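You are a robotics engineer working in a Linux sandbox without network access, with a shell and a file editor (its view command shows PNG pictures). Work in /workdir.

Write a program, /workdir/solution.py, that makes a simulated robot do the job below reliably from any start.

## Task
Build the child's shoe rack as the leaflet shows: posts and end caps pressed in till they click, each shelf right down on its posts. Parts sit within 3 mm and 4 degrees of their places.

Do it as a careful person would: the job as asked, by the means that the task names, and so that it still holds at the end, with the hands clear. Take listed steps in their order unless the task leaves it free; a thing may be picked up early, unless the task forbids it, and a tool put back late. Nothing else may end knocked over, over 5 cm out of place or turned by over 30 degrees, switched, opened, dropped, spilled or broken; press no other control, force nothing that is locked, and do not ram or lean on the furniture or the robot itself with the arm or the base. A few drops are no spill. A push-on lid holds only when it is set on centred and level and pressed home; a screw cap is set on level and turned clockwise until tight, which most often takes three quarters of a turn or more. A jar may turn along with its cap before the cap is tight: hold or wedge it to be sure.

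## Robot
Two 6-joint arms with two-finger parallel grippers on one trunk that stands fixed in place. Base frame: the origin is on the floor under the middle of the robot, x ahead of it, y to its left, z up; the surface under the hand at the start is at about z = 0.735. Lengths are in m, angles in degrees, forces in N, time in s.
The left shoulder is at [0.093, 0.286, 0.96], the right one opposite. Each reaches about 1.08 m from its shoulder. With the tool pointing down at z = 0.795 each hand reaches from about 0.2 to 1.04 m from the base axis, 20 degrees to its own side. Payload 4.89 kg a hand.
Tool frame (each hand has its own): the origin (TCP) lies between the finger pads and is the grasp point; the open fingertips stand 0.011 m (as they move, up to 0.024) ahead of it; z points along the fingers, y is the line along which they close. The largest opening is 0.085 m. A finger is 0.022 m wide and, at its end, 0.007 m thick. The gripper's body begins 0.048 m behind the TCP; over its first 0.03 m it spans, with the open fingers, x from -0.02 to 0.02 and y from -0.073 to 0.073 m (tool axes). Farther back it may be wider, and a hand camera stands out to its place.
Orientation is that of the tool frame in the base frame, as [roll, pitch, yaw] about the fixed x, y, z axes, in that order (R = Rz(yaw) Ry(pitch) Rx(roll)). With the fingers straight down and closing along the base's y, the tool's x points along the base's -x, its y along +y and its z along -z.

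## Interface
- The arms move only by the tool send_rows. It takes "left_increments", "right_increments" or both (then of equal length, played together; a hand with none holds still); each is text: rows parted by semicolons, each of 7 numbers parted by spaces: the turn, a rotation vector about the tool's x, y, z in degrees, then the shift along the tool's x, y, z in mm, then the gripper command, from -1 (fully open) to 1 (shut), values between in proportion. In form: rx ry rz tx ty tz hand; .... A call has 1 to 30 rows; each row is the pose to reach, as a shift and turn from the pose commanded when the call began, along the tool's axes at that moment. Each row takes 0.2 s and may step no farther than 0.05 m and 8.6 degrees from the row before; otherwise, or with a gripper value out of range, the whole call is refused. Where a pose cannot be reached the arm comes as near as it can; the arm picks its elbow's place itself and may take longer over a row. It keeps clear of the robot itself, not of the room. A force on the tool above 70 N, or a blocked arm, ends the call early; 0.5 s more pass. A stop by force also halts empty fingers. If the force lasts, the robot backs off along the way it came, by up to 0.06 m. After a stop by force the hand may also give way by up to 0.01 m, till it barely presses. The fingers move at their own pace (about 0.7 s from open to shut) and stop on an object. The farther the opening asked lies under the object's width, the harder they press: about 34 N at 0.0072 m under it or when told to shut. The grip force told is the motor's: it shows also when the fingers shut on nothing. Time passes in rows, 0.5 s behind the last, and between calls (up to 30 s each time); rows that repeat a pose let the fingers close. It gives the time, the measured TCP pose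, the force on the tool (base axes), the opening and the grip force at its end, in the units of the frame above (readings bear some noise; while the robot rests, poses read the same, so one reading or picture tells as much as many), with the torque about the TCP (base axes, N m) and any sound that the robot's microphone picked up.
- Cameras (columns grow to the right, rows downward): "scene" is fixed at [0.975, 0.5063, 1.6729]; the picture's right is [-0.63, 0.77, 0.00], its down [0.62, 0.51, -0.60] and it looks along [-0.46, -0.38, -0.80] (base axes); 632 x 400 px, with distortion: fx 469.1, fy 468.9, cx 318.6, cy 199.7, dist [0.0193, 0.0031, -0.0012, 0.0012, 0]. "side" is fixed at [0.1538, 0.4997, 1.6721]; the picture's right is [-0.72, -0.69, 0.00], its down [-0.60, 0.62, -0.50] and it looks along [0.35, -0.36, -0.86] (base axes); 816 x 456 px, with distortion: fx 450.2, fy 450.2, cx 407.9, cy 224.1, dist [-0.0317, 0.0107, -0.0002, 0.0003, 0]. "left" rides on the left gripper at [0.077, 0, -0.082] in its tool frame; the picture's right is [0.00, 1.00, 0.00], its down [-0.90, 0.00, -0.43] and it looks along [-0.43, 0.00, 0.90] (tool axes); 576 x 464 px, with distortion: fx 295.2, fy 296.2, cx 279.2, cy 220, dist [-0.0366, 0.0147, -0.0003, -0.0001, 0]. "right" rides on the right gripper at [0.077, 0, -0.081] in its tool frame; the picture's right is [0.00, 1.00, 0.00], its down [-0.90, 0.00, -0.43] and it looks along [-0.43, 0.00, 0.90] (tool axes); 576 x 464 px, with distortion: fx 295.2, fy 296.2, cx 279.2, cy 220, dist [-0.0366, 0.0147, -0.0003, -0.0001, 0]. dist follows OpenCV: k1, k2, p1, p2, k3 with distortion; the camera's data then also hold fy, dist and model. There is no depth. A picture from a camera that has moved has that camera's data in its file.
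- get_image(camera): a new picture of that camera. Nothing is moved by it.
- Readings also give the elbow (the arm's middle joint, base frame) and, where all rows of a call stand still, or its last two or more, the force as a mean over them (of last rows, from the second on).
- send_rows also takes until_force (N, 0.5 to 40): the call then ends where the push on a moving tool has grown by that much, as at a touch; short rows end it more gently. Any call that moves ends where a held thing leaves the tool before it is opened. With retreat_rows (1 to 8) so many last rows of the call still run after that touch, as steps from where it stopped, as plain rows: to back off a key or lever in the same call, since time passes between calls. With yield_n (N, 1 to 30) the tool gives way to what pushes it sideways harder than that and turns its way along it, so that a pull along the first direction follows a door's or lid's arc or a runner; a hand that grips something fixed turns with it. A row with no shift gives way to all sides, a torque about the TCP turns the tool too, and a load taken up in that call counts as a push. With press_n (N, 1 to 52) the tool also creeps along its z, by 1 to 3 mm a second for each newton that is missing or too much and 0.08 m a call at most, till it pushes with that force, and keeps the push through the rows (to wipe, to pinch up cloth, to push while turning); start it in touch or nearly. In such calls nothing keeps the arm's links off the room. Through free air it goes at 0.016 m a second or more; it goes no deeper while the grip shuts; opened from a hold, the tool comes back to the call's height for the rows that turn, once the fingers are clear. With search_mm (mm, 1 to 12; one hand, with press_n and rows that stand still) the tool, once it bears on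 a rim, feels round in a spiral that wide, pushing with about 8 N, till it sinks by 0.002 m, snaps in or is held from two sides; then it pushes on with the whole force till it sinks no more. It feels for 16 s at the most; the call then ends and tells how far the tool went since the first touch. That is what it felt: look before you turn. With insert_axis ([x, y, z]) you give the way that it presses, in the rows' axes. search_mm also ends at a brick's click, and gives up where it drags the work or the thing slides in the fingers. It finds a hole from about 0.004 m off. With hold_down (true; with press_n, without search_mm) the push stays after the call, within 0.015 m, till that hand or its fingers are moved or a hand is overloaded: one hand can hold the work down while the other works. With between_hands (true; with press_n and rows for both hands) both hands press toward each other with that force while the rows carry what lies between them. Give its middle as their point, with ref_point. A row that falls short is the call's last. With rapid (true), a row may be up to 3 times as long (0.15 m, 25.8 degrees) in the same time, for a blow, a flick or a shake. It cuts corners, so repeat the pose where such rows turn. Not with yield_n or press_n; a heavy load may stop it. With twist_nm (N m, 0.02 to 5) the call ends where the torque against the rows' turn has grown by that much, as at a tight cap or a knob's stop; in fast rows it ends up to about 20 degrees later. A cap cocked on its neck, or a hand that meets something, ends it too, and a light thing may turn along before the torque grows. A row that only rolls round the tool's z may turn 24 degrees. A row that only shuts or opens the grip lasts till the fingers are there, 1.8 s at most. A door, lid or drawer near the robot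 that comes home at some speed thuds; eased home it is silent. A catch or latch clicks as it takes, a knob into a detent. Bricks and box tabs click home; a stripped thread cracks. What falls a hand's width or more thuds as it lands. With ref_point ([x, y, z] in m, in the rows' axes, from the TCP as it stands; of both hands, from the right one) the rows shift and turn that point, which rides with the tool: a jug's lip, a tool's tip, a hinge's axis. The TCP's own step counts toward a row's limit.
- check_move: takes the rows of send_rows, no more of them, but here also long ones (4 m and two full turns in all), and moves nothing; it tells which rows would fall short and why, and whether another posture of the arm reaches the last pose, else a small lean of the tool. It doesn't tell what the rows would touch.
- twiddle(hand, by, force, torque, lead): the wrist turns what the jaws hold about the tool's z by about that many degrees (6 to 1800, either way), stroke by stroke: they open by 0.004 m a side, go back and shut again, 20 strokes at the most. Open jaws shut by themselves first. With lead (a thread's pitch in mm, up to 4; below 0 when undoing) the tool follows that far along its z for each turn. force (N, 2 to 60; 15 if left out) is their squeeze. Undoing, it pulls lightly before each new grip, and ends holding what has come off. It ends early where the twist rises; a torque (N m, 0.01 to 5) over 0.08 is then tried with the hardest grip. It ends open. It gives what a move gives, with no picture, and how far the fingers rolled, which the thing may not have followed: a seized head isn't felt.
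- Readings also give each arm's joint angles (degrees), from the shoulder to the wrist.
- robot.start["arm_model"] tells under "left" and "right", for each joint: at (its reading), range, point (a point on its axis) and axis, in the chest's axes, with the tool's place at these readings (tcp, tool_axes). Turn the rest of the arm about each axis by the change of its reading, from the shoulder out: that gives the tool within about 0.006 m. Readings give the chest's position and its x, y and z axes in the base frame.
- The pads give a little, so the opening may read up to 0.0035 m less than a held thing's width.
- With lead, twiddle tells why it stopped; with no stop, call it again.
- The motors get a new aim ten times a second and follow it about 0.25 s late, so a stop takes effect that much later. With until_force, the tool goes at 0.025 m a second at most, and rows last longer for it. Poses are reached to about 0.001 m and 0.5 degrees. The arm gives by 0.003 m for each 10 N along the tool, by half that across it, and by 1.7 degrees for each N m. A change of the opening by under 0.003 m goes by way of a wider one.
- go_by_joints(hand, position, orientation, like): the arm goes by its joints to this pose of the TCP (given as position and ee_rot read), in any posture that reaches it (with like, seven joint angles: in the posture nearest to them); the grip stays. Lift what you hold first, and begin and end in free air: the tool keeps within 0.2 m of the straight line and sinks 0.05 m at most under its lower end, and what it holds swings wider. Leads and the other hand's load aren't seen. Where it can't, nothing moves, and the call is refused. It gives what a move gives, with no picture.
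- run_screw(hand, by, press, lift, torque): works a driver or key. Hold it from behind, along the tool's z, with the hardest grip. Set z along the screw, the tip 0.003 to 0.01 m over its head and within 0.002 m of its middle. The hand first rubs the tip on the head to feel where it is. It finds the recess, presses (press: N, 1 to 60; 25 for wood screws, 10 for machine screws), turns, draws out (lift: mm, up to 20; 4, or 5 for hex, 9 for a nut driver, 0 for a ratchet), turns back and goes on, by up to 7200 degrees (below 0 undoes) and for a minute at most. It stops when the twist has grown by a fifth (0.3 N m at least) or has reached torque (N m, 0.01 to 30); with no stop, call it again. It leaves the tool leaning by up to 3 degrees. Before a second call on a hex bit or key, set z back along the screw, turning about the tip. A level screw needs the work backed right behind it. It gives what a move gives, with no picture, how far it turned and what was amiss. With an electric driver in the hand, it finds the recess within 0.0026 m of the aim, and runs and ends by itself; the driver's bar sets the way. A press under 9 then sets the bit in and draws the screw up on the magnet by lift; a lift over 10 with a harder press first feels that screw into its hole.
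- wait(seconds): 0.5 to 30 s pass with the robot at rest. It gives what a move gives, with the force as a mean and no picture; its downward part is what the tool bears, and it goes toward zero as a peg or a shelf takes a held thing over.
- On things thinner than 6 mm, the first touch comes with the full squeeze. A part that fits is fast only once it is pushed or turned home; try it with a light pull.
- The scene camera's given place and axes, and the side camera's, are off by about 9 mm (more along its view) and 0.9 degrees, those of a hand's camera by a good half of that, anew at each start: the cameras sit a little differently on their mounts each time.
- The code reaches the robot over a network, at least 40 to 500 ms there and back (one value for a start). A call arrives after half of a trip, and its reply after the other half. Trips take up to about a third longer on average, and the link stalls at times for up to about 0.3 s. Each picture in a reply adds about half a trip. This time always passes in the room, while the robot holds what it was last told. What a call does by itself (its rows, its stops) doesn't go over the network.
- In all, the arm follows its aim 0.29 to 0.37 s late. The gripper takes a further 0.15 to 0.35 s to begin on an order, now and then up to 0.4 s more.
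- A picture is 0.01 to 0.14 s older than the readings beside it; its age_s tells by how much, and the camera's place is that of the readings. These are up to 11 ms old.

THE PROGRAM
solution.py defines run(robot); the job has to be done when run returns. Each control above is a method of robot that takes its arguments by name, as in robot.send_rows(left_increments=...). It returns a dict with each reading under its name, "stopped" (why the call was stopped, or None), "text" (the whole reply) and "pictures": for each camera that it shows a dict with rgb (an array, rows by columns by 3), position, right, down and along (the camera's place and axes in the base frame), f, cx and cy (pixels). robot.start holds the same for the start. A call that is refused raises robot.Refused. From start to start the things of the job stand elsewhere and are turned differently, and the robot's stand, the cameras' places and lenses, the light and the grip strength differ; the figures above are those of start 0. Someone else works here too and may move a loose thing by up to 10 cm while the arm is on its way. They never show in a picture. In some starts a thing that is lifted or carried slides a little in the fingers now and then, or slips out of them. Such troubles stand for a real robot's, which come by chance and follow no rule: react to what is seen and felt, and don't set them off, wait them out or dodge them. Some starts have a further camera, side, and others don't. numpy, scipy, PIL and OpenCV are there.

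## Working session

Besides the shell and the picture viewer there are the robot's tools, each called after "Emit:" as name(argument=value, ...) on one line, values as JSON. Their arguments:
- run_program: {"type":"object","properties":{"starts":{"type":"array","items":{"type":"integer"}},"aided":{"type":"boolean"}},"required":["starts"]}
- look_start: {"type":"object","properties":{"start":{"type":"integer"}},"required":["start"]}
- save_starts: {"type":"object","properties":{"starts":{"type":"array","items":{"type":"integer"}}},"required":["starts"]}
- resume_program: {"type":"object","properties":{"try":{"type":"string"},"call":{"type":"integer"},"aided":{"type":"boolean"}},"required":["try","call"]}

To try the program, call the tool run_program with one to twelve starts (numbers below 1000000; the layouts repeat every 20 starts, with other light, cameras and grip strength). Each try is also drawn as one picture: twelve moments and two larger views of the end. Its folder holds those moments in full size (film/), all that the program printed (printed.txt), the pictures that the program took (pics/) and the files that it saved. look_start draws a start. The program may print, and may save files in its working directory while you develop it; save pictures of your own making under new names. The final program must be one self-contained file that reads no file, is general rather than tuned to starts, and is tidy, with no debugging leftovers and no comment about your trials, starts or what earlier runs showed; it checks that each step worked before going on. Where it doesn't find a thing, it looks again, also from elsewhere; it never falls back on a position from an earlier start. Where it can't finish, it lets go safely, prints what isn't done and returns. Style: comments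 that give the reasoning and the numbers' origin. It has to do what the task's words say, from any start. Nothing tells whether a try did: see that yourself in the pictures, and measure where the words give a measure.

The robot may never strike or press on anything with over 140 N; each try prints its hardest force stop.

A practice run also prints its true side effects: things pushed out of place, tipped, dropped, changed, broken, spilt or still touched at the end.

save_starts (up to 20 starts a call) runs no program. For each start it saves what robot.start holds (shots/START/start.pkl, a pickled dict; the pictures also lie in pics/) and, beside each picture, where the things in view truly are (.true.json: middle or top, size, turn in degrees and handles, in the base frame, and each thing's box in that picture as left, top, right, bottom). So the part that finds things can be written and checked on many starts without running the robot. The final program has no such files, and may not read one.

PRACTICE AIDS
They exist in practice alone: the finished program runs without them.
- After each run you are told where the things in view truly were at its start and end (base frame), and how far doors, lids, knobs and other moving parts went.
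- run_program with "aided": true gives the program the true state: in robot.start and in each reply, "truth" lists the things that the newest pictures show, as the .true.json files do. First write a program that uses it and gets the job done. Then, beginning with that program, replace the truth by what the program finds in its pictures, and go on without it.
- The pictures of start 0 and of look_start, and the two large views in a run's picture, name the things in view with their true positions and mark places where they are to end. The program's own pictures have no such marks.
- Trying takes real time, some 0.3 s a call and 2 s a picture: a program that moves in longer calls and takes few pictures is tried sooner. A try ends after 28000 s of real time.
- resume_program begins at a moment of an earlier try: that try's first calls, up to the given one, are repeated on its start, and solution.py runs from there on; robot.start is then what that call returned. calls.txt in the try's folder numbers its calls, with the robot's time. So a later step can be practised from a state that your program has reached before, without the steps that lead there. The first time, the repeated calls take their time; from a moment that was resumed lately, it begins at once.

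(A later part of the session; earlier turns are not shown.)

```bash
cd /workdir && sed -n 1,330p src/e_task.py
```

```text
# ------------------------------------------------------------------ the job

LOOK_WIDTH = 0.03             # nearly shut fingers hide the least of a picture
STANDOFF = 0.05               # height over the grasp from which a part is looked at
# Places (x, y) over the left half of the table to look from, for a first and a second round.
# The fingertips hide what lies ahead of the camera, so some are beyond the posts.
LOOKOUTS = [((0.06, 0.08), (0.16, 0.3), (-0.14, 0.3), (-0.14, 0.06)),
            ((-0.2, 0.18), (-0.02, 0.4), (0.22, 0.38), (0.2, 0.1))]
# How a held part may have moved since the last look, along and about the tool's axes.
# The pads centre it in y; it slides along z and pivots about y.
PLAY = {'post': (0.001, 0.001, 0.003, 0.3, 1.5, 0.001),
        'cap': (0.001, 0.001, 0.002, 0.1, 0.2, 0.001),
        'shelf': (0.002, 0.001, 0.004, 1, 1, 1)}
LEVEL_SHELF = (0.01, 0.01, 0.001, 0.05, 0.05, 3)
ANY_WAY = (0.004, 0.004, 0.004, 3, 3, 3)
# A mouth takes in what is aimed within 0.002. After a miss the aim is measured anew and then
# varied, first along the tool's x: there the camera's slanting view is the least sure.
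AIMS = [(0, 0), (0, 0), (0.0017, 0), (-0.0017, 0), (0, 0.0017), (0, -0.0017), (0.0034, 0), (-0.0034, 0)]
PATIENCE = 7                  # troubles in a row, with no part fitted, before giving up


class Builder:
    """Knows where the parts lie and what has been built, and does the steps."""

    def __init__(self, robot):
        self.robot = robot
        self.arms = {1: Arm(robot, 'left'), -1: Arm(robot, 'right')}
        self.arm = self.arms[1]               # the one at work; the other waits aside
        # Until the kit has been seen, the table between the hands is the place to look at.
        self.layout = frame((*(self.arms[1].pose + self.arms[-1].pose)[:2, 3] / 2, TABLE))
        self.rack = None                      # pose of the bottom shelf
        self.level = 0                        # index of the top shelf so far
        self.fitted = set()                   # (level, corner) of the pegs that are home
        self.loose, self.blocks = [], []
        self.first_views = []                 # of the table before anything could fall
        self.mistakes = []                    # places where a peg seemed to be and was not
        self.troubles = 0                     # since a part was last fitted

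    # ---- what stands where

    def shelf_at(self, level):
        return Part(SHELVES[level], shifted(self.rack, UP * STOREY * level))

    def peg_at(self, level, corner):
        foot = apply(self.shelf_at(level).pose, CORNERS[corner] + UP * (RIM - DEPTH))
        return Part('post' if level < 2 else 'cap', frame(foot))

    def empty_sockets(self):
        return [corner for corner in range(4) if (self.level, corner) not in self.fitted]

    def built(self):
        if self.rack is None:
            return []
        return [self.shelf_at(k) for k in range(self.level + 1)] + [self.peg_at(*key) for key in self.fitted]

    def spare(self, kind):
        return [part for part in self.loose if part.kind == kind]

    def missing(self, kind):
        """How many posts or caps are neither in the rack nor known to lie somewhere."""
        return COUNT[kind] - sum(part.kind == kind for part in self.built() + self.loose)

    def room(self, without=None):
        parts = [part for part in self.built() + self.loose + self.blocks if part not in (without, self.arm.load)]
        return Room(self.layout, parts, self.arms[-self.arm.side])

    def side_of(self, point):
        return 1 if apply(inv(self.layout), point)[1] > 0 else -1

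    def on_table(self, points):
        """Whether a part can be there; a margin leaves out the bright strip along the table's edge."""
        local = apply(inv(self.layout), points)
        return (local[..., 0] > TABLE_EDGE + 0.025) & (abs(local[..., 1]) < WALL) & (from_leaflet(local) > -0.05)

    # ---- getting about

    def travel(self, goal, width=None):
        """Take the working hand to goal by a clear way; False if there is none."""
        arm = self.arm
        corners = self.room().route(arm, goal, arm.opening if arm.load else max(width, arm.opening))
        if corners is None:
            return False
        if not arm.load:
            arm.width = width
        arm.move(*corners, stride=CARRY if arm.load else 0.04)
        if norm(arm.pose[:3, 3] - goal[:3, 3]) > 0.012:
            raise Trouble('the hand was stopped on its way')
        return True

    def park(self):
        """Beside the board's end, above the finished rack, and short of the wall."""
        for x in (-0.1, -0.05, 0.0):
            if self.travel(frame(apply(self.layout, (x, 0.36 * self.arm.side, 0.45)), down()), LOOK_WIDTH):
                return

    def use(self, side):
        if side != self.arm.side:
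            self.park()
            self.arm = self.arms[side]

    def look_at(self, point, distance, axes):
        """A view with point in its middle, or None if the hand cannot go there."""
        camera = axes @ self.arm.mount[:3]
        goal = frame(point - camera[:, 2] * distance - camera[:, 3], axes)
        return self.arm.look() if self.travel(goal, LOOK_WIDTH) else None

    def look_down_at(self, point, distance):
        """The camera leans 25 degrees, so at a pitch of 25 it looks straight down."""
        for farther, pitch in itertools.product((0, 0.1, 0.2), (25, 10, 0, -10, -20, 40)):
            view = self.look_at(point, distance + farther, down(0, pitch))
            if view:
                return view
        raise Trouble('there is no place to look from')

    # ---- finding things

    def locate_shelf(self, views, shelf, free=range(4), least=0.5):
        """Measure a level shelf; if it isn't where it was, search round about."""
        pose, share = fit(views, marks(shelf, free), shelf.pose, LEVEL_SHELF)
        if share < 0.8:   # a fit one slat off still explains half of the outline
            guess = search_shelf(views[0], shelf.name, shelf.middle, (0.3, 0.3))
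            other = fit(views, marks(shelf, free), guess, LEVEL_SHELF)
            if other[1] > share + 0.05:
                pose, share = other
        if share < least:
            raise Trouble(f'the {shelf.name} shelf is not clearly seen')
        shelf.pose = frame(pose[:3, 3], turn('z', (heading(pose) + 90) % 180 - 90))

    def locate_rack(self, views):
        top = self.shelf_at(self.level)
        self.locate_shelf(views, top, self.empty_sockets(), 0.4)
        self.rack = shifted(top.pose, -UP * STOREY * self.level)

    def find_shelves(self):
        """Find the three shelves on the board; the bottom one stays where it is."""
        for x, y in ((0, 0), (0, 0), (0, 0.2), (0, -0.2), (0.15, 0), (-0.12, 0)):
            view = self.look_down_at(apply(self.layout, (x, y, 0)), 0.58)
            middle = np.array([*view.place[:2], TABLE + BOARD + RIM])
            found = [fit([view], marks(Part(name, None)), search_shelf(view, name, middle),
                         (0.01, 0.01, 0.01, 0.05, 0.05, 3), reaches=(7, 5, 3, 2)) for name in SHELVES]
            poses = [frame((*pose[:2, 3], middle[2]), turn('z', heading(pose))) for pose, _ in found]
            if found[0][1] > 0.5:
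                self.rack = poses[0]
                if not self.blocks:
                    self.layout = shifted(self.rack, -UP * (RIM + BOARD))
            if min(share for _, share in found) > 0.5:
                self.loose = [Part(name, pose) for name, pose in zip(SHELVES[1:], poses[1:])]
                return
        raise Trouble('the three shelves were not found')

    def calibrate(self):
        """Measure how this hand's camera sits on its mount, and how high the shelves lie.

        It is off by some 5 mm and half a degree, and a socket needs 2 mm. Only the true
        mounting lets the shelves lie still between views with the hand turned and tipped.
        """
        arm = self.arm
        for _ in range(3):
            views = [self.look_at(apply(self.layout, (x, y * arm.side, 0.03)), 0.37, down(yaw, pitch))
                     for x, y, yaw, pitch in ((-0.03, 0.2, 0, 35), (0, 0.1, 60 * arm.side, 5), (0, 0, 0, -8),
                                              (0, 0, -60 * arm.side, 5), (0, 0, 0, 25))]
            views = [view for view in views if view]
            shelves = [self.shelf_at(0)] + self.spare('shelf')
            pairs = list(itertools.product(views, range(len(shelves))))

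            def shelf_pose(x, k):
                return shelves[k].pose @ twist([*x[7 + 3 * k:9 + 3 * k], x[6], 0, 0, x[9 + 3 * k]])

            sights = [(view, pieces, cue, lambda x, view=view, k=k: inv(view.told @ twist(x[:6])) @ shelf_pose(x, k))
                      for view, k in pairs for pieces, cue in marks(shelves[k])]
            spread = [0.005] * 3 + [0.01] * 3 + [0.01] + [0.01, 0.01, 0.03] * len(shelves)
            x, tally = track(sights, spread, (15, 11, 8, 5, 3, 2))
            hits, visible = tally[::2].T
            if len(views) >= 4 and np.all((hits > 0.5 * visible) | (visible < 150)):
                arm.camera_error = x[:6]
                for k, shelf in enumerate(shelves):
                    shelf.pose = shelf_pose(x, k)
                self.rack = shelves[0].pose
                self.layout[2, 3] = self.rack[2, 3] - RIM - BOARD
                return
            self.find_shelves()   # one of them has been moved meanwhile
        raise Trouble(f'the {arm.name} camera could not be calibrated')

    def find_loose_shelf(self, views, shelf):
        """Most likely it lies flat on the board, under where it was last seen."""
        shelf.pose = frame((*shelf.middle[:2], self.rack[2, 3]), turn('z', heading(shelf.pose)))
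        views = sorted(views, key=lambda view: -np.sum((cue_of(view.rgb, shelf.name) > HUE[shelf.name][1]) > view.hidden))[:5]
        pose, share = fit(views, marks(shelf), shelf.pose, (0.01, 0.01, 0.002, 1, 1, 3))
        if share < 0.7:
            guess = search_fallen_shelf(views, shelf.name, shelf.middle + UP * 0.06)
            pose, share = max((fit(views, marks(shelf), guess @ frame((0, slats * SLAT_PITCH, 0)), ANY_WAY, reaches=(5, 3, 2))
                               for slats in (0, 1, -1)), key=lambda found: found[1])
        if share < 0.4:
            raise Trouble(f'the {shelf.name} shelf is not to be found')
        shelf.pose = pose

    def floors(self):
        """Heights over the table just under those at which a peg may rest: near the board, or on the rack."""
        return [0, STOREY * self.level + BOARD][:1 + (self.level > 0)]

    def spots(self, views, kind, height):
        """Places at which the views agree on a post's dark top or a white cap, the clearest first."""
        spots = [spot for floor in self.floors()
                 for spot in find_spots(views, kind, apply(self.layout, UP * (floor + height - 0.008)), 0.056)]
        places = []
        for _, place in sorted(spots, key=lambda spot: -spot[0]):
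            if self.on_table(place) and all(norm((place - other) * (1, 1, 0.3)) > 0.016 for other in places):
                places.append(place)
        return places[:30]

    def add_best(self, rated, least):
        """Take as many of these (rating, part) pairs as are missing; two pegs can't be in one place."""
        def core(peg):
            return apply(peg.pose, np.linspace(UP * 0.008, UP * (LENGTH[peg.kind] - 0.008), 16))

        def doubted(pair):
            return pair[0] - 0.15 * sum(norm(pair[1].middle - place) < 0.02 for place in self.mistakes), pair[1]

        for rating, part in sorted(map(doubted, rated), key=lambda pair: -pair[0]):
            others = [core(other) for other in self.built() + self.loose if other.kind != 'shelf']
            if rating > least and self.missing(part.kind) and all(cdist(core(part), other).min() > 0.013 for other in others):
                self.loose.append(part)

    def standing_posts(self, views):
        """(rating, post) pairs. A small top is sooner matched by chance than a long side, so it rates less."""
        looks, rated = [(POST_TOP, 'dark')], []
        for top in self.spots(views, 'post', LENGTH['post']):
            pose = frame(top - UP * LENGTH['post'])
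            pose, share = fit(clearest(views, looks, pose), looks, pose, (0.003, 0.003, 0.003, 0.01, 0.01, 0.01), reaches=(3, 2))
            rated.append((share - 0.15, Part('post', frame(pose[:3, 3]))))
        return rated

    def fallen_posts(self, views):
        """(rating, post) pairs. What looked like one before any could fall, such as the board's edge, is none."""
        if not self.first_views:
            return []
        now, before = Rods(views, self.layout[2, 3]), Rods(self.first_views, self.layout[2, 3])
        return [(now.score(rod[None])[0] - max(before.score(rod[None])[0] - 0.1, 0),
                 Part('post', peg_pose('post', rod[:3], rod[3:] * np.copysign(1, rod[5]))))
                for floor in self.floors() for rod in now.find(self.layout[2, 3] + floor + 0.025, self.on_table)]

    def cap_at(self, views, place, without=None):
        """(share seen, cap) for a white spot."""
        gap = self.room(without).gap
        pose, share = fit_cap(clearest(views, [(SOLID['cap'], 'white')], frame(place - UP * 0.02)), place, gap)
        pose = peg_pose('cap', Part('cap', pose).middle, pose[:3, 2])
        afloat = gap(apply(pose, CLOUD['cap']))
        return share, Part('cap', shifted(pose, -UP * afloat * (abs(afloat) < 0.007)))

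    def search(self):
        """Look over the table with both hands and find every part anew; gives the views."""
        views = []
        for lookouts in LOOKOUTS:
            for side in (self.arm.side, -self.arm.side):
                self.use(side)
                if not self.arm.camera_error.any():
                    self.calibrate()
                views += [self.look_down_at(apply(self.layout, (x, y * side, 0)), 0.52) for x, y in lookouts]
            self.loose = self.spare('shelf')
            self.locate_rack(sorted(views, key=lambda view: norm(view.place - self.rack[:3, 3]))[:3])
            for shelf in self.loose:
                self.find_loose_shelf(views, shelf)
            if self.missing('post'):
                self.add_best(self.standing_posts(views) + self.fallen_posts(views), 0.4)
            self.add_best([self.cap_at(views, place) for place in self.spots(views, 'cap', 0.02)], 0.58)
            if not any(map(self.missing, COUNT)):
                break
        return views

    def take_stock(self):
        """Find every part of the kit, and from the posts the blocks that they stand in."""
        self.arm = self.arms[-1]
        self.use(1)
        self.find_shelves()
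        views = self.search()
        if self.missing('post'):
            raise Trouble('not all posts were found')
        feet = np.array(sorted((post.pose[:3, 3] for post in self.spare('post')), key=lambda foot: foot[1]))
        row = feet[-1] - feet[0]
        axes = turn('z', np.degrees(np.arctan2(-row[0], row[1])))
        self.blocks = [Part('block', frame(four.mean(0) - UP * BLOCK_FLOOR, axes)) for four in (feet[:4], feet[4:])]
        # Unlike the shelves, the blocks stay put: they tell best where the board is.
        self.layout = frame((*(feet.mean(0) - axes[:, 0] * BLOCKS_AHEAD)[:2], self.layout[2, 3]), axes)
        self.first_views = views

    def study(self, part):
        """Measure a fallen peg from close by and from several sides, for its height above all."""
        views = []
        for distance, (pitch, roll) in itertools.product((0.22, 0.32), ((20, 22), (-5, 0), (20, -22), (40, 0), (0, 30), (0, -30))):
            if len(views) < 4:
                views += filter(None, [self.look_at(part.middle, distance, down(0, pitch, roll))])
        if len(views) < 2:
            raise Trouble(f'the fallen {part.name} cannot be seen from close by')
        if part.kind == 'cap':
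            share, cap = self.cap_at(views, part.middle + part.pose[:3, 2] * 0.003, part)
            part.pose = cap.pose
        else:
            rods = Rods(views, self.layout[2, 3])
            rod = np.r_[part.middle, part.pose[:3, 2]]
            for view in views:
                rod = rods.refine(rod, view.place)
            share, part.pose = rods.score(rod[None])[0] + 0.15, peg_pose('post', rod[:3], rod[3:])
        if share < 0.5:
            self.mistakes.append(part.middle)
            raise Trouble(f'no {part.name} lies where one seemed to')

    def locate(self, view, part):
        """Measure a loose part from close by; an upright one wherever within 0.12 it now is."""
        if part.fallen:
            looks = marks(part) if part.kind == 'shelf' else [(SOLID[part.kind], 'any')]
            spread = ANY_WAY if part.kind == 'shelf' else (0.0003, 0.0003, 0.0001, 0.1, 0.1, 0.1)
            pose, share = fit([view], looks, part.pose, spread, frame(part.middle), (4, 3))
            if share < 0.3:
                raise Trouble(f'the {part.name} is not where it was')
            part.pose = pose
            return
        if part.kind == 'shelf':
            return self.locate_shelf([view], part)
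        height = LENGTH['post'] if part.kind == 'post' else 0.023
        corner, size = window(apply(part.pose, UP * height), (0.14, 0.14))
        others = [other.middle for other in self.loose + self.built() if other is not part]
        guesses = [shifted(part.pose, spot - apply(part.pose, UP * height))
                   for _, spot in peaks(spot_scores(view, part.kind, corner, size), corner, 0.2, 0.02)]
        guesses = [guess for guess in guesses if norm(Part(part.kind, guess).middle - others, axis=1).min() > 0.015]
        for guess in sorted(guesses, key=lambda guess: moved(guess, part.pose, part.kind))[:3] + [part.pose]:
            pose, share = fit([view], marks(part)[:1], guess, (0.004, 0.004, 0.0005, 0.01, 0.01, 0.01))
            if share > 0.65:
                part.pose = frame(pose[:3, 3])
```

```bash
cd /workdir && sed -n 331,700p src/e_task.py; cat src/z_dev.py src/z_slip.py
```

```text
                return
        self.mistakes.append(part.middle)
        raise Trouble(f'the {part.name} is not where it was')

    def inspect(self):
        """Look at the part in the fingers, which may have slid or pivoted, and update grip.

        Gives the view, with what the part covers marked as hidden.
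        """
        arm, part = self.arm, self.arm.load
        view = arm.look()
        looks = [(SOLID['cap'], 'any')] if part.kind == 'cap' else marks(part)
        pose = view.tool @ arm.grip
        pose = likeliest([view], looks, [shifted(pose, -UP * slide) for slide in np.arange(-0.005, 0.0165, 0.001)])
        if part.kind == 'post':
            pose = likeliest([view], looks, [view.tool @ twist([0, 0, 0, 0, angle, 0]) @ inv(view.tool) @ pose
                                             for angle in np.radians(sorted(range(-8, 9), key=abs))])
        part.pose, share = fit([view], looks, pose, PLAY[part.kind], view.tool, (4, 3, 2))
        if share < 0.4:
            arm.move(arm.pose)   # a new reading tells whether it has fallen out
            raise Trouble(f'the {part.name} lies badly in the fingers')
        arm.grip = inv(view.tool) @ part.pose
        view.cover(view.hidden, SOLID[part.kind], view.eye @ part.pose)
        view.hidden = cv2.dilate(view.hidden, np.ones((5, 5)))
        return view

    # ---- handling

    def free_places(self, part, hand=None):
        """Poses at which a part can be put down with room all round, the nearest first.

        A cap belongs on the board, where it shows against the wood; one that is held too
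        far over to be stood up is laid on its side. A post must not topple off the table.
        """
        if part.kind == 'shelf':
            places = [(x, y * side, BOARD + RIM) for side in (1, -1) for x in (-0.105, -0.09) for y in (0.303, 0.33)]
        else:
            places = [(x, y * side, BOARD) for side in (1, -1) for x in (-0.12, -0.06, 0) for y in (0.24, 0.3, 0.36)]
        if part.kind == 'post':
            places += [(x, y * side, 0) for side in (1, -1) for x in (0.16, 0.22) for y in (0.3, 0.36, 0.42)]
        room, free = self.room(part), []
        for place in apply(self.layout, places):
            pose = frame(place, self.layout[:3, :3])
            if part.kind == 'shelf':
                clear = room.gap(apply(pose, CLOUD['shelf']) + UP * 0.006) > 0.005
            else:
                clear = room.gap(place + UP * np.array([[0.045], [0.1]])) > 0.04
            free += [pose] * int(clear)
        free = sorted(free, key=lambda pose: norm(pose[:3, 3] - part.middle))[:6]
        if part.kind == 'cap' and hand is not None:
            level = np.cross(hand[:3, 1], UP) / norm(hand[:2, 1])
            free += [peg_pose('cap', pose[:3, 3] + UP * 0.0145, way * level) for pose in free[:3] for way in (1, -1)]
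        return free

    def plan_grasp(self, part, seat):
        """The handiest grasp that is clear of all else and can take the part to seat or a free place."""
        arm, room, width = self.arm, self.room(part), APPROACH_WIDTH[part.kind]
        lifts = np.array([0, 0.015, 0.03, 0.05, 0.08, 0.12, 0.16, 0.2])
        choices = grasps(part)
        for margin in (0.0012, 0) if part.fallen else (0.006, 0.003, 0.0005) if part.kind == 'cap' else (0.003, 0.0003):
            for pose, grasp in choices:
                hand = pose @ grasp
                way = [shifted(hand, way_out(part) * min(lift, STANDOFF) + UP * max(lift - STANDOFF, 0)) for lift in lifts]
                joints = room.allows(arm, way, margin, width)
                if joints is not None and any(
                        room.allows(arm, [end, shifted(end, UP * 0.06)], 0, width, joints=joints) is not None
                        for place in (self.free_places(part, hand) if seat is None else [seat])
                        for end in carrying_poses(part.kind, pose, hand, place)):
                    part.pose = pose
                    return grasp
        return None

    def pick(self, part, seat, side):
        """Grasp a part, by choice with the hand on this side, once two looks have shown it in one place."""
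        self.use(side)
        grasp = self.plan_grasp(part, seat)
        if grasp is None:
            self.use(-side)
            grasp = self.plan_grasp(part, seat)
        arm, out = self.arm, way_out(part)
        for _ in range(6):
            before = part.pose
            if grasp is None or not self.travel(shifted(part.pose @ grasp, out * STANDOFF), APPROACH_WIDTH[part.kind]):
                raise Trouble(f'there is no room to grasp the {part.name}')
            self.locate(arm.look(), part)
            if moved(before, part.pose, part.kind) < 0.004:
                before = part.pose
                arm.settle(shifted(part.pose @ grasp, out * 0.04), within=0.001)
                self.locate(arm.look(), part)
                if moved(before, part.pose, part.kind) < 0.002:
                    break
            grasp = self.plan_grasp(part, seat)
        else:
            raise Trouble(f'the {part.name} does not lie still')
        hold = part.pose @ grasp
        arm.move(hold, stride=0.005, until_force=10)
        if arm.pose[2, 3] > hold[2, 3] + 0.003:
            raise Trouble(f'the fingers met something on their way to the {part.name}')
        arm.grip = centred(inv(arm.pose) @ part.pose, part.kind)
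        arm.set_fingers(0)
        width = WIDTH['post' if part.kind == 'cap' and tilt(part.pose) > 135 else part.kind]   # by its stem
        if abs(arm.opening - width) > 0.003:
            raise Trouble(f'the fingers closed to {arm.opening:.3f} on the {part.name}')
        arm.load = part
        arm.move(shifted(arm.pose, out * STANDOFF), stride=CARRY)

    def release(self):
        arm = self.arm
        kind, arm.load = arm.load.kind, None
        arm.set_fingers(APPROACH_WIDTH[kind])
        arm.rise(STANDOFF)

    def carrying_poses(self, seat):
        arm = self.arm
        return carrying_poses(arm.load.kind, arm.pose @ arm.grip, arm.pose, seat)

    def carry(self, seats, height, aside=0):
        """Take the load over the first seat that can be reached, and give that seat."""
        arm, room = self.arm, self.room()
        for seat in seats:
            for home in self.carrying_poses(seat):
                ahead = np.r_[-home[:2, 0], 0] / norm(home[:2, 0])
                if (room.allows(arm, [home], 0, APPROACH_WIDTH[arm.load.kind]) is not None
                        and self.travel(shifted(home, UP * height + ahead * aside))):
                    return seat
        raise Trouble(f'there is no clear way for the {arm.load.name}')

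    def put_down(self):
        """Set the load down on a free place, till it touches, and let go."""
        arm, part = self.arm, self.arm.load
        seat = self.carry(self.free_places(part, arm.pose), 0.04)
        arm.move(shifted(arm.pose, -UP * 0.055), stride=SLOW, until_force=4)
        pose = arm.pose @ arm.grip
        self.release()
        part.pose = frame((*pose[:2, 3], seat[2, 3]), seat[:3, :3]) if not Part(part.name, seat).fallen else peg_pose(
            part.kind, Part(part.name, pose).middle, pose[:3, 2])

    def push(self, home, forces):
        """Lower the hand toward the height home, and give how far above it the hand ends.

        A chamfer can stop a push that would go on, so it is repeated while it gains way.
        The fingers hold about 23 N along a post; the forces stay below that.
        """
        arm = self.arm
        arm.sounds = ''
        for count, force in enumerate(forces):
            before = arm.pose[2, 3]
            arm.move(shifted(arm.pose, UP * (home - 0.012 - before)), stride=SLOW, until_force=force)
            short = arm.pose[2, 3] - home
            if self.clicked() or (count and not 0.001 < short < DEPTH / 2 and before - arm.pose[2, 3] < 0.001):
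                break
        return short

    def clicked(self):
        return 'snap' in self.arm.sounds or 'click' in self.arm.sounds

    def insert(self, seat_now):
        """Bring the load over its seat (a function of the rack's pose) and push it in."""
        arm, part = self.arm, self.arm.load
        for aim in AIMS:
            self.inspect()
            # A peg waits 0.02 beyond its socket, so as not to hide it from the camera.
            self.carry([seat_now()], DEPTH + 0.028, 0.02 * (part.kind != 'shelf'))
            self.locate_rack([self.inspect()])
            offset = turn('z', heading(arm.pose)) @ (*aim, 0)
            for _ in range(3):
                leading = apply(arm.grip, CORNERS if part.kind == 'shelf' else [UP * 0])
                home = shifted(self.carrying_poses(seat_now())[0], offset)
                arm.settle(shifted(home, UP * (DEPTH + 0.004)), leading, 0.001 if part.kind == 'shelf' else 0.0006)
                before = arm.grip
                self.inspect()
                if moved(before, arm.grip, part.kind) < 0.002:
                    break
            if self.push(self.carrying_poses(seat_now())[0][2, 3], (10, 13, 16, 19)) < DEPTH / 3 or self.clicked():
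                part.pose = seat_now()
                return self.release()
            arm.rise(0.025)
        raise Trouble(f'the {part.name} does not go in')

    def press(self, point, force):
        """Press with the shut fingertips on point; gives how far above it they stop."""
        arm = self.arm
        tip = frame(point + UP * 0.0244, down())
        if not self.travel(shifted(tip, UP * 0.025), 0):
            self.use(-arm.side)
            arm = self.arm
            if not self.travel(shifted(tip, UP * 0.025), 0):
                raise Trouble('there is no room to press')
        arm.settle(shifted(tip, UP * 0.018), within=0.0015)
        arm.sounds = ''
        for _ in range(2):
            arm.move(shifted(arm.pose, -UP * 0.03), stride=SLOW, until_force=force)
            if self.clicked():
                break
        short = arm.pose[2, 3] - tip[2, 3]
        arm.rise(0.03)
        return short

    # ---- the steps

    def stand_up(self, part):
        """Set a fallen peg upright on a free place, from where it is taken like any other."""
        self.use(self.side_of(part.middle))
        self.study(part)
        if part.fallen:
            self.pick(part, None, self.arm.side)
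            self.put_down()

    def in_block(self, part):
        return any(np.all(abs(apply(inv(block.pose), part.pose[:3, 3])) < (0.006, 0.1, 0.01)) for block in self.blocks)

    def fit_peg(self, pegs):
        """Put one of these posts or caps into an empty socket and see that it is home."""
        def effort(part, corner):
            """Posts that stand free go first; then the working hand's side, far before near."""
            socket = self.peg_at(self.level, corner)
            side = self.side_of(socket.middle)
            return (moved(part.pose, socket.pose, part.kind) > 0.02, self.in_block(part),
                    part.kind == 'post' and self.side_of(part.middle) != side, side != self.arm.side, corner,
                    abs(part.middle[1] - socket.middle[1] - 0.08 * side))

        part, corner = min(itertools.product(pegs, self.empty_sockets()), key=lambda pair: effort(*pair))
        socket = self.peg_at(self.level, corner)
        self.arm.sounds = ''
        off = part.middle - socket.middle
        if norm(off[:2]) > 0.004 or off[2] > DEPTH / 2:   # else it has fallen right into the socket
            self.pick(part, socket.pose, self.side_of(socket.middle + part.middle - self.layout[:3, 3]))
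            self.insert(lambda: self.peg_at(self.level, corner).pose)
        self.loose.remove(part)
        if not self.clicked():   # it is in, and a push from above can be harder than the grip allows
            self.loose.append(part)
            short = self.press(apply(part.pose, UP * LENGTH[part.kind]) * (1, 1, 0) + UP * (socket.pose[2, 3] + LENGTH[part.kind]), 30)
            if not self.clicked() and abs(short) > 0.0025:
                raise Trouble(f'a {part.name} stands {short * 1000:.0f} mm proud and has not clicked')
            self.loose.remove(part)
        self.fitted.add((self.level, corner))

    def fit_shelf(self, part):
        """Put the next shelf on the four posts and see that it is right down."""
        off = apply(inv(self.shelf_at(self.level + 1).pose), apply(part.pose, CORNERS))
        if np.any(abs(abs(off) - abs(CORNERS[0])) > (0.004, 0.004, DEPTH * 0.7)):   # else it has fallen into place
            self.use(self.side_of(part.middle))
            view = self.look_down_at(self.shelf_at(self.level + 1).middle, 0.26)
            self.locate_rack([view])
            # The shelf must meet the posts' tops, which may stand a little off their feet.
            tops = [(lathe([(0.0078, DEPTH - RIM)], corner)) for corner in CORNERS]
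            seat = self.shelf_at(self.level + 1).pose
            pose, share = fit([view], [(tops, 'dark')], seat, (0.002, 0.002, 0.0003, 0.01, 0.01, 0.5), reaches=(4, 2))
            offset = inv(seat) @ pose if share > 0.5 else np.eye(4)
            self.locate(self.look_down_at(part.middle, 0.3), part)
            self.pick(part, seat, self.arm.side)
            self.insert(lambda: self.shelf_at(self.level + 1).pose @ offset)
        for _ in range(4):
            seat = self.shelf_at(self.level + 1)
            part.pose, share = fit([self.look_down_at(seat.middle, 0.22)], marks(seat), part.pose, (0.003, 0.003, 0.005, 2, 2, 1))
            corners = apply(part.pose, CORNERS)
            if share < 0.6:
                break
            if corners[:, 2].max() - seat.middle[2] < 0.0025:
                self.loose.remove(part)
                self.level += 1
                return
            self.press(corners[corners[:, 2].argmax()] + UP * RIM, 25)
        raise Trouble(f'the {part.name} shelf is not right down on its posts')

    def step(self):
        """Do the next thing that the leaflet asks for, or what that needs first."""
        kind = self.peg_at(self.level, 0).kind
        pegs = self.spare(kind)
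        fallen = [peg for peg in pegs if peg.fallen]
        standing = [peg for peg in pegs if not peg.fallen]
        if fallen and (self.troubles < 3 or not standing):   # one that is hard to get at may wait its turn
            self.stand_up(fallen[self.troubles % len(fallen)])
        elif not self.empty_sockets():
            self.fit_shelf(next(part for part in self.loose if part.name == SHELVES[self.level + 1]))
        elif standing:
            self.fit_peg(standing)
        else:
            raise Trouble(f'a {kind} is nowhere to be seen')

    def stand_clear(self):
        """Put down or let go what the working hand holds, and rise above all that may have fallen."""
        try:
            if self.arm.load:
                self.put_down()
        except Trouble as trouble:
            print(f'Trouble: {trouble}.')
        arm = self.arm
        if arm.load:   # with no free place to go to, lower it where it is till it rests on something
            try:
                arm.move(shifted(arm.pose, -UP * 0.35), stride=0.005, until_force=4)
            except Trouble as trouble:
                print(f'Trouble: {trouble}.')
        arm.load = None
        if arm.width == 0:
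            arm.set_fingers(min(arm.opening + 0.012, OPEN))
        for arm in self.arms.values():   # the leaflet and the rack are 0.35 high at most
            arm.rise(max(0, TABLE + 0.4 - arm.pose[2, 3]), 0.04)

    def build(self):
        """Work through the leaflet; after any trouble, look at everything anew. True when it is done."""
        unsure = True
        while self.empty_sockets() or self.level < 2:
            progress = (self.level, len(self.fitted))
            try:
                if unsure:
                    self.stand_clear()
                    self.search() if self.blocks else self.take_stock()
                    unsure = False
                self.step()
            except Trouble as trouble:
                print(f'Trouble: {trouble}.')
                self.troubles, unsure = self.troubles + 1, True
                if self.troubles == PATIENCE:
                    self.stand_clear()
                    return False
            if progress != (self.level, len(self.fitted)):
                self.troubles = 0
        self.park()
        return True


def run(robot):
    builder = Builder(robot)
    if builder.build():
        print('The shoe rack is built.')
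    else:
        print(f'Not done: {2 - builder.level} shelves and {12 - len(builder.fitted)} posts and caps are not fitted.')
# ---- development hooks (not part of the final program)
import pickle, time, traceback, builtins
LOG = open('log.txt', 'w'); DEV = dict(t=0, n=0, pic=-1, truth=None, arm=None)
np.set_printoptions(linewidth=220, suppress=True, precision=1)
def log(*a): builtins.print('%6.1f #%d' % (DEV['t'], DEV['n']), *a, file=LOG, flush=True)
class Spy:
    def __init__(s, r): s.r = r; s.start = r.start; s.Refused = r.Refused
    def __getattr__(s, name):
        def f(**kw):
            r = getattr(s.r, name)(**kw); DEV['n'] += 1; DEV['t'] = r.get('time_s', DEV['t'])
            if r.get('truth'): DEV['truth'] = r['truth']
            if name == 'check_move': log('   check', r['text'][:300])
            elif r.get('stopped') or r.get('heard'):
                h = 'left' if 'left_increments' in kw else 'right'
                log('   ', h[0], (np.array(r.get(h + '_position', [0])) * 1e3), r.get(h + '_force'), r.get(h + '_opening'), kw.get('until_force'), (r.get('stopped') or '')[:14 if 'until_force' in kw else 160], r.get('heard') or '')
            if name == 'get_image':
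                a = DEV['b'].arms[1 if kw['camera'] == 'left' else -1]; DEV['pic'] += 1; p = dict(r['pictures'][kw['camera']])
                p['rgb'] = cv2.imencode('.webp', p['rgb'], [cv2.IMWRITE_WEBP_QUALITY, 101])[1] if False else None
                pickle.dump(dict(pic=p, mount=a.mount, error=a.camera_error, opening=a.opening, truth=r.get('truth'), n=DEV['n'], hand=a.name), open('v%03d.pkl' % DEV['pic'], 'wb'))
            return r
        return f
def versus(part):
    if not DEV['truth'] or part is None: return ''
    L = [t for t in DEV['truth'] if {'post': 'steel'}.get(part.name, part.name) in t['name']]
    if not L: return ''
    t = min(L, key=lambda t: norm(part.middle - t['centre'])); return 'vs truth %s tilt %d' % ((part.middle - t['centre']) * 1e3, t['tilt'])
def say(p): return '%s %s yaw %.1f tilt %.1f %s' % (p.name, p.middle * 1e3, heading(p.pose), tilt(p.pose), versus(p))
_fit = fit
def fit(*a, **k):
    r = _fit(*a, **k); DEV['share'] = r[1]; return r
_track = track
def track(s, spread, reaches):
    r = _track(s, spread, reaches)
    if len(spread) > 6: log('cal', r[0][:3] * 1e3, np.degrees(r[0][3:6]) * 10, 'z %.1f' % (r[0][6] * 1e3), [(round(h / v, 2)) for h, v in r[1][::2].tolist() if v >= 150])
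    return r
def wrap(cls, name, before=None, after=None):
    if not hasattr(cls, name): return
    f = getattr(cls, name)
    def g(self, *a, **k):
        s = before(self, *a) if before else None; t = time.process_time()
        try: r = f(self, *a, **k)
        except Trouble as e:
            if not hasattr(e, 'told'): e.told = 1; log('!! %s: %s (pic %d, share %.2f)' % (name, e, DEV['pic'], DEV.get('share', 0))); DEV.setdefault('notes', []).append('%d:%s' % (DEV['n'], e))
            raise
        if after: after(self, s, r, *a)
        return r
    setattr(cls, name, g)
def save(b, tag):
    log('==', tag, 'level', b.level, len(b.fitted))
    pickle.dump(dump(b), open('s%03d.pkl' % DEV['n'], 'wb'))
def plain(v):
    if isinstance(v, Part): return ('PART', v.name, v.pose)
    return [plain(x) for x in v] if isinstance(v, list) else v
def unplain(v):
    if isinstance(v, tuple) and len(v) and isinstance(v[0], str) and v[0] == 'PART': return Part(v[1], v[2])
    return [unplain(x) for x in v] if isinstance(v, list) else v
def dump(b): return ({k: plain(v) for k, v in b.__dict__.items() if k not in ('robot', 'arms', 'arm', 'first_views')}, b.arm.side, {s: {k: plain(v) for k, v in a.__dict__.items() if k != 'robot'} for s, a in b.arms.items()})
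_init = Builder.__init__
def init(self, robot): DEV['b'] = self; _init(self, robot)
Builder.__init__ = init
for n in ('fit_peg', 'fit_shelf', 'stand_up', 'search'): wrap(Builder, n, lambda b, *a, n=n: save(b, n))
wrap(Builder, 'search', lambda b: time.process_time(), lambda b, s, r, *a: log('  found p%d cpu %.0f missing' % (DEV['pic'], time.process_time() - s), b.missing('post'), b.missing('cap'), *['\n      ' + say(p) for p in b.loose if p.fallen or (b.blocks and not b.in_block(p))]))
wrap(Builder, 'locate', after=lambda b, s, r, v, p: log('  locate p%d %.2f' % (DEV['pic'], DEV['share']), say(p)))
wrap(Builder, 'locate_rack', lambda b, v: b.rack, lambda b, s, r, v: log('  rack p%d %.2f d' % (DEV['pic'], DEV['share']), (b.rack - s)[:3, 3] * 1e3, say(b.shelf_at(b.level))))
wrap(Builder, 'inspect', lambda b: b.arm.grip, lambda b, s, r: log('  held p%d %.2f d' % (DEV['pic'], DEV['share']), (b.arm.grip - s)[:3, 3] * 1e3, say(b.arm.load), 'SLID' * int(abs(b.arm.grip - s)[2, 3] > .002)))
wrap(Builder, 'plan_grasp', lambda *a: time.process_time(), lambda b, s, r, p, *a: log('  grasp', b.arm.name, r is not None and (Rotation.from_matrix((p.pose @ r)[:3, :3] @ np.diag([-1., 1, -1])).as_euler('xyz', degrees=True), round(180 - tilt(r)), r[:3, 3] * 1e3), 'cpu %.1f' % (time.process_time() - s)))
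wrap(Builder, 'study', after=lambda b, s, r, p: log('  study p%d' % DEV['pic'], say(p)))
wrap(Builder, 'put_down', lambda b: b.arm.load, lambda b, s, r: log('  put down', say(s)))
wrap(Builder, 'push', after=lambda b, s, r, *a: log('  push short %.1f' % (r * 1e3), b.arm.sounds, 'MISS' * int(r > DEPTH / 3)))
wrap(Builder, 'press', after=lambda b, s, r, *a: log('  PRESS short %.1f' % (r * 1e3), b.arm.sounds))
wrap(Arm, 'settle', lambda a, *r: DEV['n'], lambda a, s, r, goal, pts=((0, 0, 0),), *x: log('  settle', DEV['n'] - s, 'miss %.1f' % (norm((apply(goal, pts) - apply(a.pose, pts))[:, :2], axis=1).max() * 1e3)))
for n in ('pick', 'insert', 'travel', 'calibrate', 'find_shelves', 'step', 'take_stock'): wrap(Builder, n)
wrap(Arm, 'read')
def print(*a):
    if not a[0].startswith('Trouble'): builtins.print(*a)
_run = run
def run(robot):
    t = time.process_time()
    try: _run(Spy(robot))
    except Exception: log(traceback.format_exc()); builtins.print(traceback.format_exc()[-400:])
    log('end cpu %.0f' % (time.process_time() - t)); builtins.print(*[n[:44] for n in DEV.get('notes', [])[:12]], sep='; ')
# forced slips for practice
_move = Arm.move; _pick = Builder.pick
SL = dict(left=None, rng=None, count={})
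CHANCE = dict(post=.0, cap=.0, shelf=1); MOST = dict(post=2, cap=2, shelf=1)
def pick(self, part, seat, side):
    SL['left'] = None; _pick(self, part, seat, side)
    if SL['rng'] is None: SL['rng'] = np.random.default_rng(int(self.rack[0, 3] * 1e7))
    key = part.name; r = SL['rng']
    if seat is not None and r.random() < CHANCE[part.kind] and SL['count'].get(key, 0) < MOST[part.kind]:
        d = seat[:3, 3] - (self.arm.pose @ self.arm.grip)[:3, 3]; SL['count'][key] = SL['count'].get(key, 0) + 1
        SL['left'] = r.uniform(0.1, 1) * (norm(d[:2]) + abs(d[2] + .044) + .03)
Builder.pick = pick
def move(self, *goals, stride=0.04, **guard):
    if self.load and SL['left'] is not None:
        poses = [p for a, b in zip((self.pose, *goals), goals) for p in between(a, b, .005)]
        way = np.cumsum(norm(np.diff([self.pose[:3, 3]] + [p[:3, 3] for p in poses], axis=0), axis=1))
        if way[-1] > SL['left'] or guard:
            if not guard:
                k = np.searchsorted(way, SL['left']); done = [g for g in goals if any(np.allclose(g, p) for p in poses[:k])]
                _move(self, *done, poses[k], stride=stride)
            SL['left'] = None; part = self.load; self.load = None; self.width = self.opening + .008; _move(self, self.pose); self.width = 0; _move(self, self.pose)
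            log('FORCED', part.name, apply(inv(DEV['b'].layout), (self.pose @ self.grip)[:3, 3]) * 1e3); DEV.setdefault('notes', []).append('%d:F-%s' % (DEV['n'], part.name))
            self.load = part if self.opening > .012 else None
            e = Trouble('forced'); e.told = 1; raise e
        SL['left'] -= way[-1]
    return _move(self, *goals, stride=stride, **guard)
Arm.move = move
```

```bash
cd /workdir && cat tmp/fake.py tmp/h.py tmp/lg.sh; ls runs/019_start12 | grep '^s' ; tail -30 runs/019_start12/log.txt | cut -c1-220
```

```text
from h import *
class Fake:
    class Refused(Exception): pass
    def __init__(s,k):
        s.start=pickle.load(open(f'/workdir/shots/{k}/start.pkl','rb')); s.r=dict(s.start); s.A={h:Arm(s,h) for h in('left','right')}
    def send_rows(s,**kw):
        h='left' if 'left_increments' in kw else 'right'; a=s.A[h]; T0=a.pose
        for row in kw[h+'_increments'].split(';'):
            v=np.array(row.split(),float); a.pose=T0@twist([*v[3:6]/1e3,*np.radians(v[:3])]); q=a.solve(a.pose,a.joints)
            if q is None: print('unreachable',a.pose[:3,3])
            else: a.joints=q
        s.r.update({h+'_position':a.pose[:3,3],h+'_ee_rot':Rotation.from_matrix(a.pose[:3,:3]).as_euler('xyz',degrees=True),h+'_joint angles':a.joints,h+'_opening':(1-v[6])/2*.085,'stopped':None}); return s.r
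def why(b,pose,w=.03):
    R=b.room(); a=b.arm; q=a.solve(pose,a.joints); print(pose[:3,3],'q',q)
    if q is not None: print(np.array([R.gap(x[None,:3],x[3]) for x in a.body_balls(pose,q)]))
def unplain(v):
    if isinstance(v, tuple) and len(v) and isinstance(v[0], str) and v[0] == 'PART': return Part(v[1], v[2])
    return [unplain(x) for x in v] if isinstance(v, list) else v
def restore(f,k=0):
    F=Fake(k); b=Builder(F); d,side,A=pickle.load(open(f,'rb')); b.__dict__.update({k:unplain(v) for k,v in d.items()}); b.arm=b.arms[side]
    for s,a in A.items():
        b.arms[s].__dict__.update({k:unplain(v) for k,v in a.items()}); F.A[a['name']].__dict__.update({k:unplain(v) for k,v in a.items()})
    return b
import sys,time,pickle,glob; sys.path[:0]=['/workdir','/workdir/tmp']
from core import *; from mont import mont
np.set_printoptions(linewidth=200,suppress=True,precision=2)
C=pickle.load(open('/workdir/tmp/cals.pkl','rb'))
def load(f,cal=True):
    p,T,r=pickle.load(open(f,'rb')); h='left' if '_left_' in f else 'right'
    tool=frame(r[h+'_position'],turn('xyz',r[h+'_ee_rot']))
    v=View(p,inv(tool)@camera_pose(p),C[f.rsplit('/',1)[0],h] if cal else np.zeros(6),r[h+'_opening']); v.truth=T; v.f=f; v.h=h; return v
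def tpose(t): return frame(t['centre'],turn('z',(t['yaw']+180)%180-90))
import os,json
from PIL import Image
def vload(f):
    """new-format dev view: runs/X/vNNN.pkl"""
    d=pickle.load(open(f,'rb')); p=d['pic']; r=os.path.dirname(f)
    if p['rgb'] is None:
        for g in sorted(glob.glob(r+'/pics/*_%s.json'%d['hand']))[1:]:
            pass
        L=sorted(g for g in glob.glob(r+'/pics/*.png') if not os.path.basename(g).startswith('000'))
        g=L[int(f[-7:-4])]; assert d['hand'] in g,(g,len(L)); p['rgb']=np.array(Image.open(g).convert('RGB'))
    else: p['rgb']=cv2.imdecode(p['rgb'],1)
    v=View(p,d['mount'],d['error'],d['opening']); v.truth=d['truth']; v.f=f; v.h=d['hand']; return v
def draw(v,parts=(),col=(0,255,0),s=1):
    im=cv2.resize(np.clip(v.rgb,0,255).astype(np.uint8),None,fx=s,fy=s,interpolation=cv2.INTER_CUBIC)
    for p in parts:
        pts,_=outline(v,SOLID[p.kind],v.eye@p.pose,3)
        for u,w in v.pixels(apply(v.eye@p.pose,pts)):
            x,y=int((u+.5)*s),int((w+.5)*s)
            if 0<=y<im.shape[0] and 0<=x<im.shape[1]: im[y,x]=col
    return im
def grid(ims,cols,f='/workdir/tmp/a.png'):
    h=max(i.shape[0] for i in ims); w=max(i.shape[1] for i in ims); rows=-(-len(ims)//cols); G=np.zeros((rows*h,cols*w,3),np.uint8)
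    for k,i in enumerate(ims): G[k//cols*h:k//cols*h+i.shape[0],k%cols*w:k%cols*w+i.shape[1]]=i if i.ndim==3 else i[...,None]
    Image.fromarray(G).save(f)
#!/bin/bash
# short digest of a log
grep -E "FORCED|!!|found|study|put down|PRESS|MISS|== stand|^      |Error|end cpu|grasp.*False" "$@" | cut -c1-135
s005.pkl
s042.pkl
s059.pkl
s078.pkl
s095.pkl
s112.pkl
s131.pkl
s165.pkl
s187.pkl
s204.pkl
s222.pkl
s241.pkl
s258.pkl
s262.pkl
s264.pkl
s266.pkl
s268.pkl
s270.pkl
s272.pkl
solution.py
 421.3 #239     r [ 647.4 -132.8 1030.2] [0.3, 0.0, 2.2] 0.0188 10 stopped in row snap
 421.3 #239   push short -0.6 snap 
 424.5 #241 == fit_peg level 1 7
 424.5 #241   grasp right (array([0., 0., 0.]), 0, array([  0.,   0., 125.])) cpu 0.1
 428.0 #243   locate p83 0.98 post [ 626.7 -371.   815.6] yaw 0.0 tilt 0.0 vs truth [ 1.7 -0.  -1.4] tilt 0
 431.0 #245   settle 2 miss 0.7
 431.0 #246   locate p84 0.98 post [ 626.5 -371.3  815.8] yaw 0.0 tilt 0.0 vs truth [ 1.5 -0.3 -1.2] tilt 0
 437.8 #250   held p85 0.73 d [10.   0.4 -1. ] post [ 622.  -372.7  865.5] yaw 0.1 tilt 3.9 vs truth [-3.  -0.7 -0.5] tilt 1 
 443.0 #252   held p86 0.62 d [-8.5  0.2  0.9] post [ 480.7 -130.6 1021.2] yaw -0.1 tilt 3.0 vs truth [ 1.7  0.4 -0.8] tilt 4 
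 443.0 #252   rack p86 0.86 d [-0.4  0.2 -0.2] yellow [551.4 -11.6 904.5] yaw -0.2 tilt 0.0 vs truth [ 0.4  0.4 -0.5] tilt 0
 446.6 #254   settle 2 miss 0.5
 446.6 #255   held p87 0.71 d [ 0.1 -0.2 -0.4] post [ 454.8 -131.9  996.7] yaw -0.1 tilt 0.4 vs truth [ 0.8  0.1 -1.3] tilt 1 
 450.1 #256     r [ 452.8 -131.8 1031.7] [1.5, -1.0, 0.2] 0.0188 10 stopped in row snap
 450.1 #256   push short -0.3 snap 
 453.2 #258 == fit_shelf level 1 8
 456.7 #260   rack p88 0.78 d [-0.6 -0.8  0.9] yellow [550.8 -12.4 905.4] yaw -0.2 tilt 0.0 vs truth [-0.2 -0.4  0.4] tilt 0
 456.7 #260 !! fit_shelf: there is no place to look from (pic 88, share 0.80)
 464.7 #262 == search level 1 8
 464.7 #262 !! search: there is no place to look from (pic 88, share 0.80)
 468.2 #264 == search level 1 8
 468.2 #264 !! search: there is no place to look from (pic 88, share 0.80)
 471.8 #266 == search level 1 8
 471.8 #266 !! search: there is no place to look from (pic 88, share 0.80)
 475.3 #268 == search level 1 8
 475.3 #268 !! search: there is no place to look from (pic 88, share 0.80)
 478.8 #270 == search level 1 8
 478.8 #270 !! search: there is no place to look from (pic 88, share 0.80)
 482.3 #272 == search level 1 8
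 482.3 #272 !! search: there is no place to look from (pic 88, share 0.80)
 485.9 #274 end cpu 59
```

```bash
cd /workdir && grep -n 'cal\|!!' runs/019_start10/log.txt | cut -c1-200; grep -n 'held' runs/019_start10/log.txt | cut -c1-160 | head -30
```

```text
2:  23.2 #15 cal [-10.3   0.1  -5.2] [ 3.1  0.  -5.1] z 0.9 [0.83, 0.88, 0.96, 0.78, 0.9, 0.79, 0.92, 0.86, 0.87, 0.86, 0.89, 0.84, 0.88]
3:  52.4 #34 cal [-4.8  6.2  1.3] [-5.3 -6.8 -2.7] z -1.4 [0.87, 0.85, 0.95, 0.79, 0.9, 0.9, 0.95, 0.89, 0.58, 0.86, 0.86, 0.91]
23: 104.2 #68 !! inspect: the post lies badly in the fingers (pic 26, share 0.38)
163: 464.5 #281 !! read: the red has left the fingers (pic 95, share 0.89)
179: 523.3 #315 !! inspect: the red lies badly in the fingers (pic 108, share 0.38)
197: 588.2 #352 !! inspect: the red lies badly in the fingers (pic 121, share 0.37)
215: 656.3 #389 !! inspect: the red lies badly in the fingers (pic 134, share 0.38)
233: 726.5 #426 !! inspect: the red lies badly in the fingers (pic 147, share 0.39)
251: 793.8 #463 !! inspect: the red lies badly in the fingers (pic 160, share 0.38)
269: 859.9 #500 !! inspect: the red lies badly in the fingers (pic 173, share 0.38)
11:  80.4 #51   held p21 0.54 d [ 7.  -0.5  0.5] post [ 521.4 -207.3  866.5] yaw -0.0 tilt 3.3 vs truth [-3.6  0.7  0.5] tilt 0 
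12:  82.8 #53   held p22 0.94 d [-8.1  1.4  1.1] post [ 571.7 -122.3  878.4] yaw -0.2 tilt 2.9 vs truth [-0.3  1.7 -0.6] tilt 3 
15:  86.2 #56   held p23 0.85 d [0.1 0.  0.5] post [ 548.4 -123.4  852.1] yaw -0.1 tilt 0.3 vs truth [ 0.4  1.6 -0.9] tilt 0 
41: 165.9 #100   held p37 0.58 d [ 1.2  0.9 -1.7] post [ 613.3 -358.3  854.5] yaw -0.0 tilt 0.3 vs truth [ 0.3  1.7 -0.5] tilt 1 
42: 173.3 #102   held p38 0.92 d [0.2 0.2 0.3] post [ 375.9 -124.7  878. ] yaw -0.0 tilt 0.6 vs truth [-0.1  1.3 -1. ] tilt 0 
45: 175.5 #104   held p39 0.86 d [-0.1 -0.1  0.3] post [ 356.1 -124.   852.7] yaw -0.0 tilt 0.1 vs truth [ 0.1  1.  -1.3] tilt 0 
53: 195.4 #116   held p42 0.85 d [ 0.7 -0.3 -0.7] post [524.4 204.9 865.5] yaw 0.0 tilt 0.5 vs truth [ 0.4  0.9 -0.5] tilt 0 
54: 197.9 #118   held p43 0.98 d [-0.3  0.1 -0. ] post [568.7 117.1 877.6] yaw -0.0 tilt 0.4 vs truth [ 0.7  1.1 -0.4] tilt 0 
57: 201.2 #121   held p44 0.98 d [ 0.3 -0.1  0. ] post [547.9 117.3 853.7] yaw 0.0 tilt 0.1 vs truth [ 0.9  1.3 -0.3] tilt 0 
65: 217.8 #132   held p47 1.00 d [ 0.8  0.6 -0.7] post [524.8 255.4 867.2] yaw -0.0 tilt 0.5 vs truth [ 0.8  0.4 -0.8] tilt 0 
66: 221.5 #134   held p48 1.00 d [-0.   0.  -0.2] post [376.  118.6 877.2] yaw -0.0 tilt 0.3 vs truth [1.  0.6 0.2] tilt 0 
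69: 227.0 #139   held p49 0.98 d [ 0.2 -0.1  0. ] post [355.4 116.4 854.4] yaw -0.0 tilt 0.3 vs truth [1.4 0.4 0.4] tilt 1 
79: 249.7 #154   held p54 0.88 d [-0.5  0.5  0. ] yellow [346.3 299.7 811.7] yaw 0.0 tilt 0.2 vs truth [0.3 0.7 0.7] tilt 0 
98: 315.4 #190   held p67 0.88 d [-0.2  0.4 -0. ] yellow [343.9 301.3 811.7] yaw -0.0 tilt 0.1 vs truth [0.9 0.3 0.7] tilt 0 
99: 321.8 #192   held p68 0.85 d [-0.   0.1  0.1] yellow [453.3  -2.9 951.6] yaw 0.5 tilt 0.3 vs truth [0.3 1.1 0.6] tilt 0 
102: 325.0 #195   held p69 0.81 d [ 0.  0. -0.] yellow [450.7  -3.  926.7] yaw 0.5 tilt 0.3 vs truth [0.7 1.  0.7] tilt 0 
111: 346.7 #209   held p73 1.00 d [-0.1 -0.2  0.3] post [523.7 308.4 866.6] yaw -0.1 tilt 0.5 vs truth [0.7 0.4 0.6] tilt 0 
112: 351.2 #211   held p74 0.98 d [-0.4  0.1 -0.1] post [ 566.5  118.4 1022.8] yaw -0.1 tilt 0.2 vs truth [0.5 1.4 0.8] tilt 0 
115: 355.8 #215   held p75 1.00 d [ 0.4  0.  -0.2] post [544.7 118.8 998. ] yaw -0.1 tilt 0.2 vs truth [0.7 0.8 1. ] tilt 0 
123: 373.4 #226   held p78 0.91 d [-0.8 -0.2  0.7] post [524.  361.4 867.4] yaw 0.0 tilt 0.5 vs truth [-0.   0.4  0.4] tilt 0 
124: 378.4 #228   held p79 0.98 d [ 0.1 -0.1  0. ] post [ 375.1  117.7 1022.9] yaw 0.0 tilt 0.3 vs truth [ 0.1  0.7 -0.1] tilt 0 
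127: 381.8 #231   held p80 1.00 d [-0.1  0.1  0.2] post [354.2 116.1 997.7] yaw 0.0 tilt 0.3 vs truth [0.2 1.1 0.7] tilt 1 
135: 401.1 #243   held p83 0.69 d [-0.3  1.  -0.5] post [ 525.  -309.8  867.4] yaw 0.0 tilt 0.4 vs truth [0.  1.2 0.4] tilt 0 
136: 405.8 #245   held p84 0.96 d [-0.4  0.1  0.8] post [ 567.5 -123.9 1020.3] yaw 0.0 tilt 0.4 vs truth [ 0.5  2.1 -0.7] tilt 0 
139: 408.0 #247   held p85 1.00 d [ 0.4  0.1 -0.3] post [ 547.9 -124.   997.7] yaw -0.0 tilt 0.1 vs truth [-0.1  2.  -0.3] tilt 0 
147: 426.8 #259   held p88 0.48 d [9.3 0.6 0. ] post [ 521.1 -362.1  866.2] yaw -0.1 tilt 4.5 vs truth [-3.9  0.9 -0.8] tilt 0 
148: 431.8 #261   held p89 0.90 d [-9.5  0.6  0.5] post [ 379.5 -124.4 1021.1] yaw -0.3 tilt 3.8 vs truth [ 0.5  1.6 -1.9] tilt 4 
151: 436.2 #265   held p90 0.96 d [-0.1 -0.   0.2] post [ 354.6 -126.2  995.6] yaw -0.3 tilt 0.5 vs truth [ 0.6  1.8 -1.4] tilt 1 
161: 459.2 #280   held p95 0.89 d [ 0.7  1.8 -0.2] red [ 346.6 -303.1  810.7] yaw 0.2 tilt 0.0 vs truth [-0.4  1.9 -0.3] tilt 0 
162: 464.5 #281     r [ 368.7 -245.2 1087.6] [0.1, -0.5, 0.6] 0.0001 None stopped in row 19 (right hand): the held thing left the tool; the commanded pose is no
```

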